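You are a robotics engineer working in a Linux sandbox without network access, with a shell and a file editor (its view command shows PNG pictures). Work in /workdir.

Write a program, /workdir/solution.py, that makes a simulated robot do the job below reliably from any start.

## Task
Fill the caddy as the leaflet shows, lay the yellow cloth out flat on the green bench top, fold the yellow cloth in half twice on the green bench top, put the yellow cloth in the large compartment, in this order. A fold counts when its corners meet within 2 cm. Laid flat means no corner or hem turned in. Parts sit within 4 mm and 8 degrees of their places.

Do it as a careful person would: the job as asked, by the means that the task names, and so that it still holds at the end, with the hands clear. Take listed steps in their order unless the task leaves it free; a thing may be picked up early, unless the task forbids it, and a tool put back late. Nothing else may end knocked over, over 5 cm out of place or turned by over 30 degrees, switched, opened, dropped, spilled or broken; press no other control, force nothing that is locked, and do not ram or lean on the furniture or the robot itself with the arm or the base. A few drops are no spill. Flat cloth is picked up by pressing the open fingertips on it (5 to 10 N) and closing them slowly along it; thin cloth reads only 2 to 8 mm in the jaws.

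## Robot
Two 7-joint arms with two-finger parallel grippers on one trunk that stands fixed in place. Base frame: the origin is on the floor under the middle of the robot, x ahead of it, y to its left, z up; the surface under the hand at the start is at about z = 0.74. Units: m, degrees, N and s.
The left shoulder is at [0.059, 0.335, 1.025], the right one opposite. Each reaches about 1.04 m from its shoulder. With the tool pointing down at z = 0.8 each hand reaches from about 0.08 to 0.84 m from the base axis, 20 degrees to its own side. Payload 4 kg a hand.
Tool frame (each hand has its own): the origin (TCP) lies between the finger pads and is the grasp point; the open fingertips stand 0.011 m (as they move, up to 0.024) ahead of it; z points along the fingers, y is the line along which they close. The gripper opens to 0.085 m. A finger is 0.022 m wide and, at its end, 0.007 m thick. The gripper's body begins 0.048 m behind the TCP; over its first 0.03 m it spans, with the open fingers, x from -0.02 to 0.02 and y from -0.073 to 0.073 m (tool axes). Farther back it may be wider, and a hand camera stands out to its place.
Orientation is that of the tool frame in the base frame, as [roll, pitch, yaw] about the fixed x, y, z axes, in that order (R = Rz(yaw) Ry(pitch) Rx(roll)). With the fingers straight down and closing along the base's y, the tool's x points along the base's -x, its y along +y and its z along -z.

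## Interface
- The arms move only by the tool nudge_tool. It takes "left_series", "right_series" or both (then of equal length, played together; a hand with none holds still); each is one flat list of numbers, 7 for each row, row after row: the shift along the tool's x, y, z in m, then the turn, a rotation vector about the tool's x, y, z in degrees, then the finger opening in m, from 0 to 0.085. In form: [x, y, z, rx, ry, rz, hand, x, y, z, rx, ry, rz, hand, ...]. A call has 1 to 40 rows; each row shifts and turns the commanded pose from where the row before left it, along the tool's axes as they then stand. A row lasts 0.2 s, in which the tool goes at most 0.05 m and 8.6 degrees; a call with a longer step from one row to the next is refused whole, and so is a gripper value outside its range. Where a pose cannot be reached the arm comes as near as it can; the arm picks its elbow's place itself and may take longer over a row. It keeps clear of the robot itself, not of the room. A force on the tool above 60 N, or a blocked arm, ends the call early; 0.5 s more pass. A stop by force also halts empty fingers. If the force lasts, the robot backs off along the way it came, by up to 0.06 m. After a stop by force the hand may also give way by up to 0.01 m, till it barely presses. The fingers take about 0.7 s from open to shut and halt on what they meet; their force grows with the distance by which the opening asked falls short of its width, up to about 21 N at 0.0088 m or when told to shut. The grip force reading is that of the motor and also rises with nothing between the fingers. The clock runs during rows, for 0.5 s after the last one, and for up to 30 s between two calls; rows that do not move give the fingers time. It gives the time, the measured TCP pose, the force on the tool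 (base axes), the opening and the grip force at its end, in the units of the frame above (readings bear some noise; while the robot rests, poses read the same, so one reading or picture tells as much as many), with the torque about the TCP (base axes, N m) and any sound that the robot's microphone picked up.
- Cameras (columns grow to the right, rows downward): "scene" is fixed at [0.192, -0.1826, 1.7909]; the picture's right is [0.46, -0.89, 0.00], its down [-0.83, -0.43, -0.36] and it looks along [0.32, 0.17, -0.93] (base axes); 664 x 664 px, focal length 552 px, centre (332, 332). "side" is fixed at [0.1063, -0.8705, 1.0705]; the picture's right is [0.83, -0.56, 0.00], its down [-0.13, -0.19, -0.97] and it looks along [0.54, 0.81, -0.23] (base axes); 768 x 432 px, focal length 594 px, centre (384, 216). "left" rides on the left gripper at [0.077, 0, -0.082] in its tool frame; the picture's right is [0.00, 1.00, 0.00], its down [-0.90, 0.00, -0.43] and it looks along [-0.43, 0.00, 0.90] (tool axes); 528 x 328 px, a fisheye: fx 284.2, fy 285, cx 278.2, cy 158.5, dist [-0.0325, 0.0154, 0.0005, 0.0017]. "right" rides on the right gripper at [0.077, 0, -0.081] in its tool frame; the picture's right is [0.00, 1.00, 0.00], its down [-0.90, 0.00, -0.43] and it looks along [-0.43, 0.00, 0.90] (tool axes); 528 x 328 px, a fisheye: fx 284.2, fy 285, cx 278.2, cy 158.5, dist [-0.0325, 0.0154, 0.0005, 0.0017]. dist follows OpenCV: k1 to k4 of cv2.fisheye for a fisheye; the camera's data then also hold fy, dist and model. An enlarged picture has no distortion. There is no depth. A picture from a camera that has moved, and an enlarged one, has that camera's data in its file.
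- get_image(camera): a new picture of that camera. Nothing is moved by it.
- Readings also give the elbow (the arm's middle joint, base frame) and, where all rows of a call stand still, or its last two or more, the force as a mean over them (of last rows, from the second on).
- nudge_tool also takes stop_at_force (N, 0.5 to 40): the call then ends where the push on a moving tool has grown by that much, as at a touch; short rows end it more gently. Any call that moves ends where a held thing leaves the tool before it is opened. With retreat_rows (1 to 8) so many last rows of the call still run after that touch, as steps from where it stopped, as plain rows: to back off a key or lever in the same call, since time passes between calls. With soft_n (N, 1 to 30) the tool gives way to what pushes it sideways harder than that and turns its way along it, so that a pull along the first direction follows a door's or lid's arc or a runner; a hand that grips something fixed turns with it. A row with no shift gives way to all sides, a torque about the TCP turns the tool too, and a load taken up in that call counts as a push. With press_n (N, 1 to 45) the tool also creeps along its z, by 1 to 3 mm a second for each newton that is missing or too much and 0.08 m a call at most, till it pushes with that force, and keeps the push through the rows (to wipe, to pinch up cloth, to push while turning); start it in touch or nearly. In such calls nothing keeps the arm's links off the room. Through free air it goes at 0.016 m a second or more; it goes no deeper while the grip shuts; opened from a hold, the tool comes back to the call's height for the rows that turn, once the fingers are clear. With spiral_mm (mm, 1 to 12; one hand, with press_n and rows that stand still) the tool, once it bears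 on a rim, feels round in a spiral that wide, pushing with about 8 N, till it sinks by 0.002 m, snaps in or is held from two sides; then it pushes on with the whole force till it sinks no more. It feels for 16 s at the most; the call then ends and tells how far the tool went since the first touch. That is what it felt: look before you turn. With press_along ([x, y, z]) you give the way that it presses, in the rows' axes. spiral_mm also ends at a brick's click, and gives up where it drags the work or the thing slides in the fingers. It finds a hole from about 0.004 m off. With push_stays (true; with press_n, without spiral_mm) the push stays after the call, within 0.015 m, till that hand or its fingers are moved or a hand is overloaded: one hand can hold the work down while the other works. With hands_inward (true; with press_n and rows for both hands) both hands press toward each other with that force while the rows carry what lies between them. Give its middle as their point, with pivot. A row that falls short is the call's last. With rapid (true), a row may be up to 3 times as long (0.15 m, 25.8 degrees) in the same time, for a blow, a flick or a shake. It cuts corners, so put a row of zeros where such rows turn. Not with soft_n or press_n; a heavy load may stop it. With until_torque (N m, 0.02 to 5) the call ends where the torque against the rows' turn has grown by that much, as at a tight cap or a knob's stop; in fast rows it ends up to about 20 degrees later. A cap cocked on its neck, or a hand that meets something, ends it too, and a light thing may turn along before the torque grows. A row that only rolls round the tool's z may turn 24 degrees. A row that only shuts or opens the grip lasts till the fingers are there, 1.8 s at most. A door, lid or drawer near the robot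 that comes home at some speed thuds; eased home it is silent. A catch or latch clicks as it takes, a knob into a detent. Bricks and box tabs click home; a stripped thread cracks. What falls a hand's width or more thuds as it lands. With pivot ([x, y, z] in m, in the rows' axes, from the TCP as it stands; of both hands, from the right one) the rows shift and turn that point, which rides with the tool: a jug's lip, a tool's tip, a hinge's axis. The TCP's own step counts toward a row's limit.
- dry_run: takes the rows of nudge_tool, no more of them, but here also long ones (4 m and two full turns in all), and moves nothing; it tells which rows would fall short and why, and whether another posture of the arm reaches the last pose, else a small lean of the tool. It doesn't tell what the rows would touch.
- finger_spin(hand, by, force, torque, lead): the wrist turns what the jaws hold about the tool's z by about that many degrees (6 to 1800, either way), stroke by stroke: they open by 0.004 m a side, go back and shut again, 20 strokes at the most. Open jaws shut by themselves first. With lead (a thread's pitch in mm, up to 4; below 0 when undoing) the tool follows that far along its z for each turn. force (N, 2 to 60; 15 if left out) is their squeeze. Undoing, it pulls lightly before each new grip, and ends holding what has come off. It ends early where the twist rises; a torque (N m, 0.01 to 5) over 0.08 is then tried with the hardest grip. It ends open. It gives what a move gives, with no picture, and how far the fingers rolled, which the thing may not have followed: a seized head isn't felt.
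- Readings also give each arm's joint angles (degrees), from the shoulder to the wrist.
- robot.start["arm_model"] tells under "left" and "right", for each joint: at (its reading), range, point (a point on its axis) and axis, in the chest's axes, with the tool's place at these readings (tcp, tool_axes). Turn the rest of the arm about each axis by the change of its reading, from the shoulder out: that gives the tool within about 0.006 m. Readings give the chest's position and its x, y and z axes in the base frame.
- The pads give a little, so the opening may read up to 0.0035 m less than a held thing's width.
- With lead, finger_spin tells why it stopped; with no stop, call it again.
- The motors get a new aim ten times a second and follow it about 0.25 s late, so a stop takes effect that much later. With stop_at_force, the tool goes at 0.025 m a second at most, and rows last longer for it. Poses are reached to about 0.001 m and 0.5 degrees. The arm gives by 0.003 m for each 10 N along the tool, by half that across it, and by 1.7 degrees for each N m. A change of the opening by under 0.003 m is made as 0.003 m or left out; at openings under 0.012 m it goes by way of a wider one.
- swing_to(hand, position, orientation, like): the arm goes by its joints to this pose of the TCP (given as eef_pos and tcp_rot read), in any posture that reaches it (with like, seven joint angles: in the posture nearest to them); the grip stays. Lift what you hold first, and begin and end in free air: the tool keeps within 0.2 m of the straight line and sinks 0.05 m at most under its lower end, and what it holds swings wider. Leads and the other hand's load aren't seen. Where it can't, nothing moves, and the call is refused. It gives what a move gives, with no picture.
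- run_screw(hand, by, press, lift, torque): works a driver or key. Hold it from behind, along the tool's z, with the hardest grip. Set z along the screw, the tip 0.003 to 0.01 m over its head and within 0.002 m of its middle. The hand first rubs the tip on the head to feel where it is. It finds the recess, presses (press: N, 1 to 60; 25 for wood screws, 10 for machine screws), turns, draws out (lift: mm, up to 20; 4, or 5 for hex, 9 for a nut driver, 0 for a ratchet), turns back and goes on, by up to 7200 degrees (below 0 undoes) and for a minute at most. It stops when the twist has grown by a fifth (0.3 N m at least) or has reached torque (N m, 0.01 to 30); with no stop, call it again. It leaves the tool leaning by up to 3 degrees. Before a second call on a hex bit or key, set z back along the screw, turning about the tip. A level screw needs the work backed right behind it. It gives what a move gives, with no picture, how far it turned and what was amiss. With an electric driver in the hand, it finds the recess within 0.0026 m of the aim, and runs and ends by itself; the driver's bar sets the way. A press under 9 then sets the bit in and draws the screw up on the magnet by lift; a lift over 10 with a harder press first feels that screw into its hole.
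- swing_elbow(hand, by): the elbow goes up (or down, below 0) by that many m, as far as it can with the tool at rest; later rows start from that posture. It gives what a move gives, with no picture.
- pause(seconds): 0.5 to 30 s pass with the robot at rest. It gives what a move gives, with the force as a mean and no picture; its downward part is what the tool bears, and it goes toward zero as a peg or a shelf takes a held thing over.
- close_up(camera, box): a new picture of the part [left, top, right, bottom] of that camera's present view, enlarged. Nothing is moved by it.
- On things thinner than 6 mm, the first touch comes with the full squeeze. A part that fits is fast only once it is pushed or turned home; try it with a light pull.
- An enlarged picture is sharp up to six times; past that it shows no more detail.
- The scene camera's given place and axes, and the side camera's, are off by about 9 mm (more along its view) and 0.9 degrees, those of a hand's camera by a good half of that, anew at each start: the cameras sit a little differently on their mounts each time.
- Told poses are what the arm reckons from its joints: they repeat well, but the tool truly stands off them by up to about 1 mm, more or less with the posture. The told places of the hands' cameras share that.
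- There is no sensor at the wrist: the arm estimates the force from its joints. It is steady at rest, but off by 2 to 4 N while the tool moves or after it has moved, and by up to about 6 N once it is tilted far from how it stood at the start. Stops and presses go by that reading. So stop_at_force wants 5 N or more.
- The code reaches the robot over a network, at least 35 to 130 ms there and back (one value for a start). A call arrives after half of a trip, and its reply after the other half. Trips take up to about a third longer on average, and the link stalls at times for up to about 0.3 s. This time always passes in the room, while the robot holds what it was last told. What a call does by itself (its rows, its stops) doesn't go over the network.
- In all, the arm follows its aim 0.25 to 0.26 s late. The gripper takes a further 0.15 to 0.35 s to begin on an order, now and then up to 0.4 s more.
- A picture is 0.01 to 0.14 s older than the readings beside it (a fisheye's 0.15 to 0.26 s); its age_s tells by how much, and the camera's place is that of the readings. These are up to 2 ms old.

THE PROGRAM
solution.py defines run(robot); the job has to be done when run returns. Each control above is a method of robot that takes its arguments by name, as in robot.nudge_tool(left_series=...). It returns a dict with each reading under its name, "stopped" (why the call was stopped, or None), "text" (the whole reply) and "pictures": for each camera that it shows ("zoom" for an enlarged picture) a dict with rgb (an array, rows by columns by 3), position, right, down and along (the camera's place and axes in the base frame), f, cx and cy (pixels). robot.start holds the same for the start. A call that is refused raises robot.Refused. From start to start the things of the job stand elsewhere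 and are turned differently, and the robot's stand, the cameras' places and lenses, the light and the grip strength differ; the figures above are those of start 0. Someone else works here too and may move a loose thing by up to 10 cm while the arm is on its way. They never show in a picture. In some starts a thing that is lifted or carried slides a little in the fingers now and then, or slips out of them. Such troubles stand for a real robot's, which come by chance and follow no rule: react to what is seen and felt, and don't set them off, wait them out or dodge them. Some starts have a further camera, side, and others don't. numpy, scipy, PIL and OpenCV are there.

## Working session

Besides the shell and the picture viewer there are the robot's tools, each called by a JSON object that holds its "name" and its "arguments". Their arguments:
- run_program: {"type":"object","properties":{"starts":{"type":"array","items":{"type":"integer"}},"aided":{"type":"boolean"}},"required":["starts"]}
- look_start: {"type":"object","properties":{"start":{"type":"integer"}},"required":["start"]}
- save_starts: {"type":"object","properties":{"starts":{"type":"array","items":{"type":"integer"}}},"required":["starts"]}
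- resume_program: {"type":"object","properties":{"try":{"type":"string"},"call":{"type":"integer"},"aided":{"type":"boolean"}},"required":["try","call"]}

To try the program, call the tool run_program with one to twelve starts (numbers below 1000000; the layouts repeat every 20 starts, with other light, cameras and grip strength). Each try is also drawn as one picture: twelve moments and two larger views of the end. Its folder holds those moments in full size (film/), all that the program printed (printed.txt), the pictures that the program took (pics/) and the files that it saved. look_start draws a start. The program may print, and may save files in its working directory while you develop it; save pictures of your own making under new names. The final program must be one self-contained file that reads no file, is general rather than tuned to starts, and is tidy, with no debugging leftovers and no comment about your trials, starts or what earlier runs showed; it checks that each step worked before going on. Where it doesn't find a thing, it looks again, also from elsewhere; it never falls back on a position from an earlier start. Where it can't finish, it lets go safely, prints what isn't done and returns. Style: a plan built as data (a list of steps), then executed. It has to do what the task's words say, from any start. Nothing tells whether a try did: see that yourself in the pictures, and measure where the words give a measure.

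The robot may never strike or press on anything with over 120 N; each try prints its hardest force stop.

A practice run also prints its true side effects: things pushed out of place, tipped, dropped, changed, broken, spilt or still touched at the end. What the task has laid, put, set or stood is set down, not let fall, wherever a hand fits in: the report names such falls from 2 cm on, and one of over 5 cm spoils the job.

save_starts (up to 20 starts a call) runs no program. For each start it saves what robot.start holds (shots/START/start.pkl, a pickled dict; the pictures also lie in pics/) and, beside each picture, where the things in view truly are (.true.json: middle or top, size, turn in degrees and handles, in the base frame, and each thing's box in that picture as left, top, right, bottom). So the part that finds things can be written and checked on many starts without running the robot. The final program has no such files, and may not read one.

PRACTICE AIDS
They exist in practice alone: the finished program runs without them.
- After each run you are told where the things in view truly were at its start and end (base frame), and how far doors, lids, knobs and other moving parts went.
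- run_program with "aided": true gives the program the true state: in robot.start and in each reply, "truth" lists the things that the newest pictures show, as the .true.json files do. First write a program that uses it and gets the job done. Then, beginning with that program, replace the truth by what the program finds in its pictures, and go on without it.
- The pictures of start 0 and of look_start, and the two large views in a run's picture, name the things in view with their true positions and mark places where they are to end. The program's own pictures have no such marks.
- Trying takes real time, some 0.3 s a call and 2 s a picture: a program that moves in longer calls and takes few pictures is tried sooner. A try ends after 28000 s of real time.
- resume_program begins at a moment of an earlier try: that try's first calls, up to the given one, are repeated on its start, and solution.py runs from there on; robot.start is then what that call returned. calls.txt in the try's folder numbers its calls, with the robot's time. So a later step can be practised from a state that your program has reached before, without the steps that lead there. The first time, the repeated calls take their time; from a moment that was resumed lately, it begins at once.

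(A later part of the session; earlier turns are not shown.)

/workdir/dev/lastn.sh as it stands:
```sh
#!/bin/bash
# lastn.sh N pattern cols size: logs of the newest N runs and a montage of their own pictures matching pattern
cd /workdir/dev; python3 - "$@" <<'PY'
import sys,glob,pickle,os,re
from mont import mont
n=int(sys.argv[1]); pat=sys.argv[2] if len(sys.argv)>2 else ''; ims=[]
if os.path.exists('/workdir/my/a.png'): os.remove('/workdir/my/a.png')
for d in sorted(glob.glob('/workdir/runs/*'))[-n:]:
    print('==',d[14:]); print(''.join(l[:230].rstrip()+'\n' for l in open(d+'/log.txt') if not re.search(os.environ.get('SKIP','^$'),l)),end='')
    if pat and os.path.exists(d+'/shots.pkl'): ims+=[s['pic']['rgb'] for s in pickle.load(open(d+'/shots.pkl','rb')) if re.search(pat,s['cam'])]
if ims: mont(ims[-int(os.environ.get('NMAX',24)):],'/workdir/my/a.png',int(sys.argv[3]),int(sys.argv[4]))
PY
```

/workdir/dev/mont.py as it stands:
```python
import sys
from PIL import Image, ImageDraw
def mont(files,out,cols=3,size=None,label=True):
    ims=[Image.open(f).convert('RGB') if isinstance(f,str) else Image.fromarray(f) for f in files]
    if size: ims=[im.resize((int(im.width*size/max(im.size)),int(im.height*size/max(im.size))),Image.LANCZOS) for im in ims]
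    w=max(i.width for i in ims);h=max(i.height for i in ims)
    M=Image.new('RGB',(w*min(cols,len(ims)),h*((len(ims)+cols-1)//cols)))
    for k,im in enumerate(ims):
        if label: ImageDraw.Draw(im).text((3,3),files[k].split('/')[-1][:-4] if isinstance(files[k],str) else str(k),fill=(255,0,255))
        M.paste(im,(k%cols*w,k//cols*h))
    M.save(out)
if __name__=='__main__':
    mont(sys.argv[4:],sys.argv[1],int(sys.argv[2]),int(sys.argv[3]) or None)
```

```bash
cd /workdir/dev; ./lastn.sh 1 'left|right' 4 460
```

```text
== 118_start46
[491] STEP fold the cloth in half again 0
[496] SEE 0 cover 0.52 size [301. 150.] lacks [144, 144, 144, 42]  | open 0.5 top 0.751 d 3 292 10 295 294 293
[496] expect 2 [301. 150.] lack 0 fill 0.981
[496] fold 2
[496] move [('left', 1, 0, [0.44, 0.017])] 0.0 [0.4875 0.129 ] 90 face 1
[501]   astray 0
[515]   lifted [0.0047] [0.0047] [0.0047]
[529]   laid [0.0043] [-1.  0. -0.]
[544] SEE 1 cover 0.27 size [155. 155.] lacks [207, 153, 151, 144]  | open 0.27 top 0.757 d 12 6 4 13 10 9
[544] expect 4 [155. 155.] lack 3 fill 0.948
[544] STEP put the cloth in the large compartment 18
[544] expect 4 [155. 155.] lack 3 fill 0.948
[555] caddy ([0.8, -1.3], -0.13)
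[555] move [('right', 1, 0, [0.538, 0.138])] 0.0 [ 0.6979 -0.3967] 491 face 1
[560]   astray 0
[569]   lifted [0.0051] [0.0047] [0.0031]
[581]   laid [0.0031] [-1.  2.  5.]
[591] SEE 2 cover 0.27 size [158. 158.] lacks [204, 151, 148, 142]  | open 0.26 top 0.761 d 9 7 2 9 9 9
[591] expect 4 [158. 158.] lack 1 fill 0.917
[591] FINAL z [13, 16, 9, 7] d 9 7 2 9 9 9 open 0.26 top 0.761 call 36
[591] Traceback (most recent call last):
  File "solution.py", line 2581, in run
    try: f(robot)
         ~^^^^^^^
  File "solution.py", line 2602, in run
    log('STEP',step.name,robot.n); carry_out(job,step)
                                   ~~~~~~~~~^^^^^^^^^^
  File "solution.py", line 2455, in carry_out
    return step.act(job)
           ~~~~~~~~^^^^^
  File "solution.py", line 2446, in <lambda>
    Step("put the cloth in the large compartment", lambda job: job.folder.stow(), goes=6),
                                                               ~~~~~~~~~~~~~~~^^
  File "solution.py", line 2411, in stow
    if self.bench.compartment_room(self.expect(4, CADDY_FLOOR).line).min() < -0.004:
                                   ~~~~~~~~~~~^^^^^^^^^^^^^^^^
  File "solution.py", line 2333, in expect
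    raise Spoilt("it does not lie as it should")
<run_path>.Spoilt: it does not lie as it should
```

```bash
cd /workdir; ls dev; wc -l dev/src/*.py
```

```text
build.sh
cache
cam.py
common.py
common2.py
corners.py
counter
dbg.py
e1.py
e10.py
e11.py
e12.py
e13.py
e14.py
e15.py
e16.py
e17.py
e18.py
e19.py
e2.py
e20.py
e21.py
e22.py
e23.py
e24.py
e25.py
e26.py
e27.py
e28.py
e3.py
e30.py
e31.py
e4.py
e5.py
e6.py
e7.py
e8.py
e9.py
empty.py
fake.py
fb.py
fc.py
feat.py
folds.py
gal.py
kin.py
last.sh
lastn.sh
learn.py
lib.py
mont.py
old
pick.py
regen.py
sheets.py
src
src_bak_2030
src_bak_2100
stats.py
stats2.py
strip.py
sub.py
summ.py
t10.py
t11.py
t12.py
t13.py
t14.py
t2.py
t3.py
t4.py
t5.py
t6.py
t7.py
t8.py
t9.py
t_lie.py
t_lie2.py
t_pairs.py
t_plan.py
t_survey.py
t_trust.py
util.py
x0.py
   452 dev/src/10_motion.py
    81 dev/src/20_camera.py
   210 dev/src/30_sight.py
   304 dev/src/40_things.py
   131 dev/src/50_workplace.py
   108 dev/src/55_handling.py
   162 dev/src/58_retrieving.py
   218 dev/src/60_filling.py
   119 dev/src/70_sheet.py
   221 dev/src/75_holds.py
   386 dev/src/80_cloth.py
    71 dev/src/90_plan.py
  2463 total
```

```bash
cd /workdir/dev; cat src/10_motion.py src/20_camera.py
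```

```text
"""Fill a shoe care caddy, then spread, fold and stow its cloth, with two arms."""
import itertools
from dataclasses import dataclass, field, replace
from functools import cached_property
from typing import Callable

import cv2
import numpy as np
from scipy import ndimage
from scipy.optimize import least_squares, minimize
from scipy.spatial import cKDTree
from scipy.spatial.transform import Rotation

SIDES = ("left", "right")
UP = np.array([0.0, 0.0, 1.0])
BENCH = 0.74
WIDE_OPEN = 0.085


class Trouble(Exception):
    """A step cannot go on as planned."""


class Mishap(Exception):
    """Something went amiss that a fresh look and another go can mend."""


# ---------------------------------------------------------------- geometry

def unit(vector):
    vector = np.asarray(vector, float)
    return vector / (np.linalg.norm(vector, axis=-1, keepdims=True) + 1e-12)


def length(vector):
    return np.linalg.norm(vector, axis=-1)


def wrap(angle, period=360.0):
    return (angle + period / 2) % period - period / 2


def bearing(vector):
    return float(np.degrees(np.arctan2(vector[1], vector[0])))


def toward(angle):
    return np.array([np.cos(np.radians(angle)), np.sin(np.radians(angle))])


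def across(vector):
    """The vector turned a quarter turn to the left."""
    vector = np.asarray(vector)
    return np.stack([-vector[..., 1], vector[..., 0]], -1)


def cross2(a, b):
    return a[..., 0] * b[..., 1] - a[..., 1] * b[..., 0]


def at_height(points, z):
    points = np.asarray(points, float)[..., :2]
    return np.concatenate([points, np.broadcast_to(z, points.shape[:-1])[..., None]], -1)


def spin(angle):
    c, s = toward(angle)
    return np.array([[c, -s, 0.0], [s, c, 0.0], [0.0, 0.0, 1.0]])


def turn_matrix(rotvec):
    return cv2.Rodrigues(np.asarray(rotvec, float))[0]


def turn_vector(matrix):
    return Rotation.from_matrix(matrix).as_rotvec()


def block(xs, ys, zs):
    """The corners of a box."""
    return np.array(list(itertools.product(xs, ys, zs)))


@dataclass(frozen=True)
class Spot:
    """A place and a turn on the level."""
    xy: np.ndarray
    yaw: float = 0.0

    def place(self, points):
        points = np.asarray(points, float)
        size = points.shape[-1]
        return points @ spin(self.yaw)[:size, :size].T + at_height(self.xy, 0.0)[:size]

    def local(self, points):
        return (np.asarray(points)[..., :2] - self.xy) @ spin(self.yaw)[:2, :2]

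    def gap(self, points, size):
        """How far points lie outside a rectangle of this size that stands here."""
        over = np.abs(self.local(points)) - np.asarray(size[:2]) / 2
        return length(np.maximum(over, 0.0)) + np.minimum(over.max(-1), 0.0)


FINGERS_DOWN = np.diag([-1.0, 1.0, -1.0])


@dataclass(frozen=True)
class Pose:
    """A tool pose: the hand's camera looks along `heading`; `lean` tips the tool about the base's x and y."""
    pos: np.ndarray
    heading: float = 0.0
    lean: np.ndarray = field(default_factory=lambda: np.zeros(2))

    @property
    def axes(self):
        return turn_matrix(np.radians([*self.lean, 0.0])) @ spin(self.heading) @ FINGERS_DOWN

    @staticmethod
    def from_axes(pos, axes):
        pivot = np.cross(-UP, axes[:, 2])
        lean = unit(pivot) * np.arctan2(length(pivot), -axes[2, 2])
        upright = turn_matrix(-lean) @ axes
        return Pose(np.array(pos, float), bearing(-upright[:, 0]), np.degrees(lean[:2]))

    def shifted(self, shift):
        return replace(self, pos=self.pos + shift)

    def at(self, z):
        return replace(self, pos=at_height(self.pos, z))

    def blend(self, other, share):
        return Pose(self.pos + share * (other.pos - self.pos),
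                    self.heading + share * (other.heading - self.heading),
                    self.lean + share * (other.lean - self.lean))


def lean_toward(direction, angle):
    """The lean that swings the fingertips toward a level direction."""
    return -across(unit(np.asarray(direction)[:2])) * angle


def fingertip(opening):
    """How far the fingertips stand ahead of the TCP."""
    return np.sqrt(0.0605 ** 2 - (opening / 2 - 0.0052) ** 2) - 0.0367


# Balls (x, y, z, radius in the tool frame) that stand for the fingers, the gripper, its camera and the wrist.
HAND_BALLS = np.array([(0, 0.025, 0, 0.025), (0, -0.025, 0, 0.025), (0, 0.04, -0.05, 0.035), (0, -0.04, -0.05, 0.035),
                       (0, 0, -0.11, 0.05), (0.077, 0, -0.095, 0.035), (0, 0, -0.22, 0.09)])


def with_tips_at(point, heading, lean=np.zeros(2), opening=0.0):
    """The pose that has the point midway between the fingertips."""
    pose = Pose(np.asarray(point, float), heading, lean)
    return pose.shifted(-fingertip(opening) * pose.axes[:, 2])


# ---------------------------------------------------------------- arms

class Arm:
    """One arm's kinematics, its commanded pose and its latest readings."""

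    ELBOW_CHOICES = (-30, -10, -50, 10, -70, 30)

    def __init__(self, side, start):
        self.side = side
        self.sign = 1.0 if side == "left" else -1.0
        model = start["arm_model"][side]
        chest, origin = np.array(start["chest axes"]).T, np.array(start["chest position"])
        self.reference = np.radians(model["at"])
        self.limits = np.radians(model["range"])
        self.points = np.array(model["point"]) @ chest.T + origin
        self.pivots = unit(np.array(model["axis"]) @ chest.T)
        self.tcp = chest @ model["tcp"] + origin
        self.tool = Rotation.from_matrix(chest @ np.array(model["tool_axes"]).T).as_matrix()
        tip, self.straight_axes, joints, _ = self.forward(np.zeros(7))
        self.shoulder = at_height(joints[0], joints[1][2])
        self.links = np.diff([joints[1][2], joints[3][2], joints[5][2], tip[2]])
        self.room = lambda pose: 1.0
        self.take_readings(start)
        self.aim = self.pose
        self.opening = min(self.width, WIDE_OPEN)

    def take_readings(self, reply):
        axes = Rotation.from_euler("xyz", reply[f"{self.side}_tcp_rot"], degrees=True).as_matrix()
        self.pose = Pose.from_axes(reply[f"{self.side}_eef_pos"], axes)
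        self.joints = np.radians(reply[f"{self.side}_joint angles"])
        self.width = reply[f"{self.side}_grip_width"]
        self.force = np.array(reply.get(f"{self.side}_mean force", reply[f"{self.side}_contact_force"]))

    def forward(self, joints):
        turn, shift, points, pivots = np.eye(3), np.zeros(3), [], []
        for angle, point, pivot in zip(joints - self.reference, self.points, self.pivots):
            points.append(turn @ point + shift)
            pivots.append(turn @ pivot)
            step = turn_matrix(pivot * angle)
            shift = shift + turn @ (point - step @ point)
            turn = turn @ step
        return turn @ self.tcp + shift, turn @ self.tool, np.array(points), np.array(pivots)

    def settle(self, joints, pose):
        """The nearest joint angles that give the pose, or None."""
        goal = pose.axes
        for _ in range(12):
            tip, axes, points, pivots = self.forward(joints)
            error = np.concatenate([pose.pos - tip, 0.3 * cv2.Rodrigues(goal @ axes.T)[0].ravel()])
            if length(error) < 3e-4:
                return joints
            jacobian = np.vstack([np.cross(pivots, tip - points).T, 0.3 * pivots.T])
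            step = jacobian.T @ np.linalg.solve(jacobian @ jacobian.T + 1e-5 * np.eye(6), error)
            joints = joints + step * min(1.0, 0.4 / np.abs(step).max())
        return None

    def margin(self, joints):
        """Degrees left to the nearest joint limit."""
        return float(np.degrees(np.minimum(joints - self.limits[:, 0], self.limits[:, 1] - joints).min()))

    def posture_with(self, pose, elbow):
        """Joint angles for a pose with the third joint at about `elbow` degrees, or None."""
        upper, fore, hand = self.links
        reach = pose.pos - hand * pose.axes[:, 2] - self.shoulder
        bend = (reach @ reach - upper ** 2 - fore ** 2) / (2 * upper * fore)
        if abs(bend) > 0.995:
            return None
        q3, q4 = np.radians(elbow), np.arccos(bend)
        out, aside, along = fore * np.sin(q4) * np.cos(q3), fore * np.sin(q4) * np.sin(q3), upper + fore * bend
        if abs(reach[2]) > np.hypot(out, along):
            return None
        q2 = np.arccos(reach[2] / np.hypot(out, along)) - np.arctan2(out, along)
        ahead = out * np.cos(q2) + along * np.sin(q2)
        q1 = np.arctan2(aside, ahead) - self.sign * np.arctan2(reach[1], reach[0])
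        joints = np.array([q1, q2, q3, q4, 0.0, 0.0, 0.0])
        wrist = self.straight_axes @ self.forward(joints)[1].T @ pose.axes @ self.straight_axes.T
        joints[4:] = (self.sign * np.arctan2(wrist[1, 2], wrist[0, 2]), np.arccos(np.clip(wrist[2, 2], -1, 1)),
                      self.sign * np.arctan2(wrist[2, 1], -wrist[2, 0]))
        return self.settle(joints, pose)

    def posture(self, pose, margin=8.0):
        """Comfortable joint angles for a pose that is clear of the room, or None."""
        if self.room(pose) < 0.004:
            return None
        for elbow in self.ELBOW_CHOICES:
            joints = self.posture_with(pose, elbow)
            if joints is not None and self.margin(joints) >= margin:
                return joints
        return None

    def follow(self, joints, poses, margin=3.0):
        """The joint angles after running through the poses, or None where a joint runs out."""
        for pose in poses:
            joints = self.settle(joints, pose)
            if joints is None or self.margin(joints) < margin:
                return None
        return joints

    def wind(self, joints, start, goal, short=False):
        """The goal with its heading unwrapped for a straight move from start, and the joints there."""
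        least = wrap(goal.heading - start.heading)
        for change in (least,) if short else (least, least - np.copysign(360.0, least)):
            end = replace(goal, heading=start.heading + change)
            count = 1 + int(max(length(end.pos - start.pos) / 0.08, abs(change) / 30,
                                length(end.lean - start.lean) / 20))
            poses = [start.blend(end, (k + 1) / count) for k in range(count)]
            reached = self.follow(joints, poses, min(3.0, self.margin(joints)))
            if reached is not None and min(map(self.room, poses)) > min(0.0, self.room(start) - 0.002):
                return end, reached
        return None, None

    def run_through(self, route):
        """The joint angles after going along these straight legs from where the arm is, or None."""
        pose, joints = self.aim, self.joints
        for goal in route:
            pose, joints = self.wind(joints, pose, goal)
            if pose is None:
                return None
        return joints

    def can_run(self, route):
        return self.run_through(route) is not None

    def arrival(self, goal, height, otherwise):
        """The joint angles with which the arm would get to a goal by one of its routes."""
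        return next((joints for route in self.routes(goal, height) if (joints := self.run_through(route)) is not None),
                    otherwise)

    @property
    def strained(self):
        """Whether the elbow or the wrist has wandered far from its comfortable posture."""
        return abs(np.degrees(self.joints[2]) - self.ELBOW_CHOICES[0]) > 38 or abs(np.degrees(self.joints[4])) > 100

    def spare_reach(self, wrists):
        """How far places of the wrist lie within its reach."""
        distance = length(wrists - self.shoulder)
        return np.minimum(self.links[:2].sum() - distance, distance - 0.29)

    def around(self, azimuth, radius, z):
        return at_height(self.shoulder[:2] + radius * toward(azimuth), z)

    def raised(self, pose, height):
        """The pose at this height or more, drawn toward the middle of the arm's range as far as its reach needs."""
        pose = pose.at(max(pose.pos[2], height))
        middle = Pose(self.around(bearing(pose.pos - self.shoulder), 0.5, pose.pos[2]), pose.heading)
        options = (pose.blend(middle, share) for share in (0.0, 0.1, 0.2, 0.4, 0.7))
        return next((option for option in options if self.posture(option) is not None), middle)

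    def routes(self, goal, height):
        """Ways to a goal that cross over at this height or more, the plainest first."""
        start = self.aim
        up, over = self.raised(start, height), self.raised(goal, height)
        yield [up, over, goal]
        azimuth = np.mean([bearing(pose.pos - self.shoulder) for pose in (start, goal)])
        middle = self.around(azimuth, 0.5, max(height, min(up.pos[2], over.pos[2])))
        for heading in (start.heading, goal.heading, self.sign * 140):
            yield [up, Pose(middle, heading), over, goal]
        for share in (0.5, 0.0):
            yield [replace(up, lean=up.lean * share), Pose(middle, self.sign * 140), over, goal]


def eased(count):
    """Shares of a move after each of its rows, starting and ending gently."""
    ramp = np.arange(1, count + 1)
    speed = np.minimum(np.minimum(ramp, ramp[::-1]) / 2.5, 1.0)
    return np.cumsum(speed) / speed.sum()


def rows_needed(start, goal, speed):
    steps = max(length(goal.pos - start.pos) / (0.2 * speed),
                (abs(goal.heading - start.heading) + length(goal.lean - start.lean)) / 8.0)
    return next(n for n in itertools.count(max(1, int(steps))) if np.diff(eased(n), prepend=0).max() * steps <= 1)


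def let_slip(stopped):
    """Whether a move was stopped because something left the fingers."""
    return bool(stopped) and "left the tool" in stopped


class Rig:
    """The robot's controls, in base-frame poses."""

    def __init__(self, robot):
        self.robot = robot
        self.arms = {side: Arm(side, robot.start) for side in SIDES}
        self.left, self.right = self.arms["left"], self.arms["right"]

    def other(self, arm):
        return self.right if arm is self.left else self.left

    def call(self, control, **arguments):
        try:
            reply = getattr(self.robot, control)(**arguments)
        except self.robot.Refused as refusal:
            for arm in self.arms.values():
                arm.aim = arm.pose
            raise Mishap(f"a move was refused ({refusal})") from refusal
        for arm in self.arms.values():
            arm.take_readings(reply)
        return reply

    def rest(self, seconds=0.5):
        self.call("pause", seconds=seconds)

    def play(self, tracks, **options):
        """Runs {arm: [(pose, opening), ...]} row by row; returns why it stopped, or None."""
        total = len(next(iter(tracks.values())))
        size = int(np.ceil(total / np.ceil(total / 40)))
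        for first in range(0, total, size):
            series = {}
            for arm, track in tracks.items():
                rows = []
                for pose, opening in track[first:first + size]:
                    axes = arm.aim.axes
                    rows += [*(axes.T @ (pose.pos - arm.aim.pos)), *np.degrees(turn_vector(axes.T @ pose.axes)),
                             min(max(opening, 0.0), WIDE_OPEN)]
                    arm.aim, arm.opening = pose, opening
                series[f"{arm.side}_series"] = [round(float(value), 6) for value in rows]
            stopped = self.call("nudge_tool", **series, **options)["stopped"]
            for arm in tracks:
                off = np.degrees(length(turn_vector(arm.aim.axes.T @ arm.pose.axes)))
                if stopped or "press_n" in options or length(arm.aim.pos - arm.pose.pos) > 0.008 or off > 3:
                    arm.aim = arm.pose
            if stopped:
                return stopped
        return None

    def move(self, routes, speed=0.2, openings=None, still=0, short=False, **options):
        """Moves {arm: [poses]} along straight legs, the arms in step; returns why it stopped, or None.

        Unless `short`, a hand turns the long way round where its wrist needs that.
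        """
        openings = {arm: (openings or {}).get(arm, arm.opening) for arm in routes}
        tracks = {arm: [] for arm in routes}
        last = {arm: (arm.aim, arm.joints) for arm in routes}
        for goals in zip(*routes.values()):
            legs = {}
            for arm, goal in zip(routes, goals):
                start, joints = last[arm]
                last[arm] = arm.wind(joints, start, goal, short)
                if last[arm][0] is None:
                    log('  unreachable?',arm.side,goal.pos,round(goal.heading),goal.lean.round())
                    last[arm] = replace(goal, heading=start.heading + wrap(goal.heading - start.heading)), joints
                legs[arm] = (start, last[arm][0])
            count = max(rows_needed(start, goal, speed) for start, goal in legs.values())
            for arm, (start, goal) in legs.items():
                tracks[arm] += [(start.blend(goal, share), openings[arm]) for share in eased(count)]
        for track in tracks.values():
            track += track[-1:] * still
        return self.play(tracks, **options)

    def go(self, arm, *poses, opening=None, **options):
        return self.move({arm: poses}, openings=None if opening is None else {arm: opening}, **options)

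    def grip(self, openings, rows=1):
        """Changes the openings {arm: opening} in so many rows, with the tools at rest."""
        self.play({arm: [(arm.aim, value) for value in np.linspace(arm.opening, opening, rows + 1)[1:]]
                   for arm, opening in openings.items()})

    def feel(self, arm, goal, expected):
        """Moves toward a goal till the tool touches; a touch above the height expected is felt for once more."""
        for _ in range(2):
            touched = self.go(arm, goal, speed=0.03, stop_at_force=7)
            if not touched or arm.pose.pos[2] < expected + 0.002:
                break
        return bool(touched)

    def bear_down(self, arm, poses, newtons):
        """Runs through poses, one a row, while pressing straight down."""
        down = [float(value) for value in -arm.aim.axes[2]]
        self.play({arm: [(pose, arm.opening) for pose in poses]}, press_n=newtons, press_along=down)

    def swing(self, arm, pose, joints):
        """Goes by the joints to a pose, in the posture given."""
        angles = Rotation.from_matrix(pose.axes).as_euler("xyz", degrees=True)
        reply = self.call("swing_to", hand=arm.side, position=[float(v) for v in pose.pos],
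                          orientation=[float(v) for v in angles], like=[float(v) for v in np.degrees(joints)])
        arm.aim = arm.pose if reply["stopped"] or length(arm.pose.pos - pose.pos) > 0.008 else pose
        return reply["stopped"]

    def travel(self, arm, goal, height, **options):
        """Rises to a height, crosses over and comes down to the goal."""
        route = next(filter(arm.can_run, arm.routes(goal, height)), None)
        if route is None:
            raise Mishap(f"the {arm.side} arm finds no way to {np.round(goal.pos, 3)}")
        return self.go(arm, *route, **options)

    def trim(self, arm, goal):
        """Takes out what the measured pose is off from the goal."""
        for _ in range(3):
            shift, turn = goal.pos - arm.pose.pos, goal.axes @ arm.pose.axes.T
            if length(shift) < 4e-4 and length(turn_vector(turn)) < np.radians(0.15):
                break
            aim = Pose.from_axes(arm.aim.pos + 0.8 * shift, turn_matrix(0.8 * turn_vector(turn)) @ arm.aim.axes)
            self.play({arm: [(aim, arm.opening)] * 2})
# ---------------------------------------------------------------- cameras

class View:
    """A picture with its camera; `mount` corrects the told pose (shift and turn, in the camera's axes)."""

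    def __init__(self, picture, mount=np.zeros(6)):
        self.picture = picture
        self.rgb = picture["rgb"]
        told = np.array([picture["right"], picture["down"], picture["along"]]).T
        left, _, right = np.linalg.svd(told)
        self.told_axes, self.told_origin = left @ right, np.array(picture["position"], float)
        self.focal = np.array([picture["f"], picture.get("fy", picture["f"])])
        self.centre = np.array([picture["cx"], picture["cy"]]) - 0.5
        self.fisheye = picture.get("dist") if picture.get("model") == "fisheye" else None
        self.remount(mount)

    def remount(self, mount):
        self.origin = self.told_origin + self.told_axes @ mount[:3]
        self.axes = self.told_axes @ turn_matrix(mount[3:])
        return self

    def _stretch(self, angle):
        return 1 + sum(k * angle ** (2 * n + 2) for n, k in enumerate(self.fisheye))

    def project(self, points):
        local = (np.asarray(points) - self.origin) @ self.axes
        flat = local[..., :2] / np.maximum(local[..., 2:], 1e-3)
        if self.fisheye is not None:
            radius = length(flat)[..., None] + 1e-9
            angle = np.arctan(radius)
            flat = flat * angle * self._stretch(angle) / radius
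        return flat * self.focal + self.centre

    def rays(self, pixels):
        flat = (np.asarray(pixels, float) - self.centre) / self.focal
        if self.fisheye is not None:
            radius = length(flat)[..., None] + 1e-9
            angle = radius
            for _ in range(5):
                angle = radius / self._stretch(angle)
            flat = flat * np.tan(angle) / radius
        return at_height(flat, 1.0) @ self.axes.T

    def on_level(self, pixels, z):
        rays = self.rays(pixels)
        return self.origin + rays * (z - self.origin[2]) / np.minimum(rays[..., 2:], -1e-3)

    def contains(self, pixels, border=3):
        size = np.array(self.rgb.shape[1::-1])
        return np.all((pixels >= border) & (pixels <= size - 1 - border), axis=-1)


def sample(image, pixels):
    """Bilinear samples of an image at (column, row) positions."""
    flat = np.asarray(pixels, np.float32).reshape(-1, 2)
    padded = np.resize(flat, (-(-len(flat) // 512), 512, 2))
    values = cv2.remap(image, padded, None, cv2.INTER_LINEAR, borderMode=cv2.BORDER_CONSTANT)
    return values.reshape(-1, *image.shape[2:])[:len(flat)].reshape(np.shape(pixels)[:-1] + image.shape[2:])


def snap_to_edges(view, image, points, tangents, inward, reach):
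    """Finds, near each model point, the step up of `image` toward `inward`.

    Returns the pixels found, the picture's normals there and the steepness of each step.
    """
    pixels = view.project(points)
    along = unit(view.project(points + 1e-3 * tangents) - pixels)
    normals = across(along)
    normals *= np.sign(np.sum(normals * (view.project(points + 1e-3 * inward) - pixels), -1))[:, None]
    offsets = np.arange(-np.ceil(reach) - 2, np.ceil(reach) + 2.1, 0.5)
    grid = pixels[:, None] + offsets[:, None] * normals[:, None]
    profiles = np.mean([sample(image, grid + slide * along[:, None]) for slide in (-2, -1, 0, 1, 2)], axis=0)
    slope = ndimage.gaussian_filter1d(profiles, 1.3, axis=1, order=1, mode="nearest")
    peaks = (slope >= np.roll(slope, 1, 1)) & (slope >= np.roll(slope, -1, 1)) & (np.abs(offsets) <= reach)
    best = np.argmax(np.where(peaks, slope, 0) * np.exp(-0.5 * (offsets / reach) ** 2), axis=1)
    best = np.clip(best, 1, len(offsets) - 2)
    rows = np.arange(len(points))
    before, top, after = (slope[rows, best + k] for k in (-1, 0, 1))
    fine = np.clip(0.25 * (before - after) / np.minimum(before - 2 * top + after, -1e-9), -0.5, 0.5)
    seen = peaks[rows, best] & view.contains(grid[:, 0]) & view.contains(grid[:, -1])
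    return pixels + (offsets[best] + fine)[:, None] * normals, normals, np.where(seen, 2 * top, 0.0)
```

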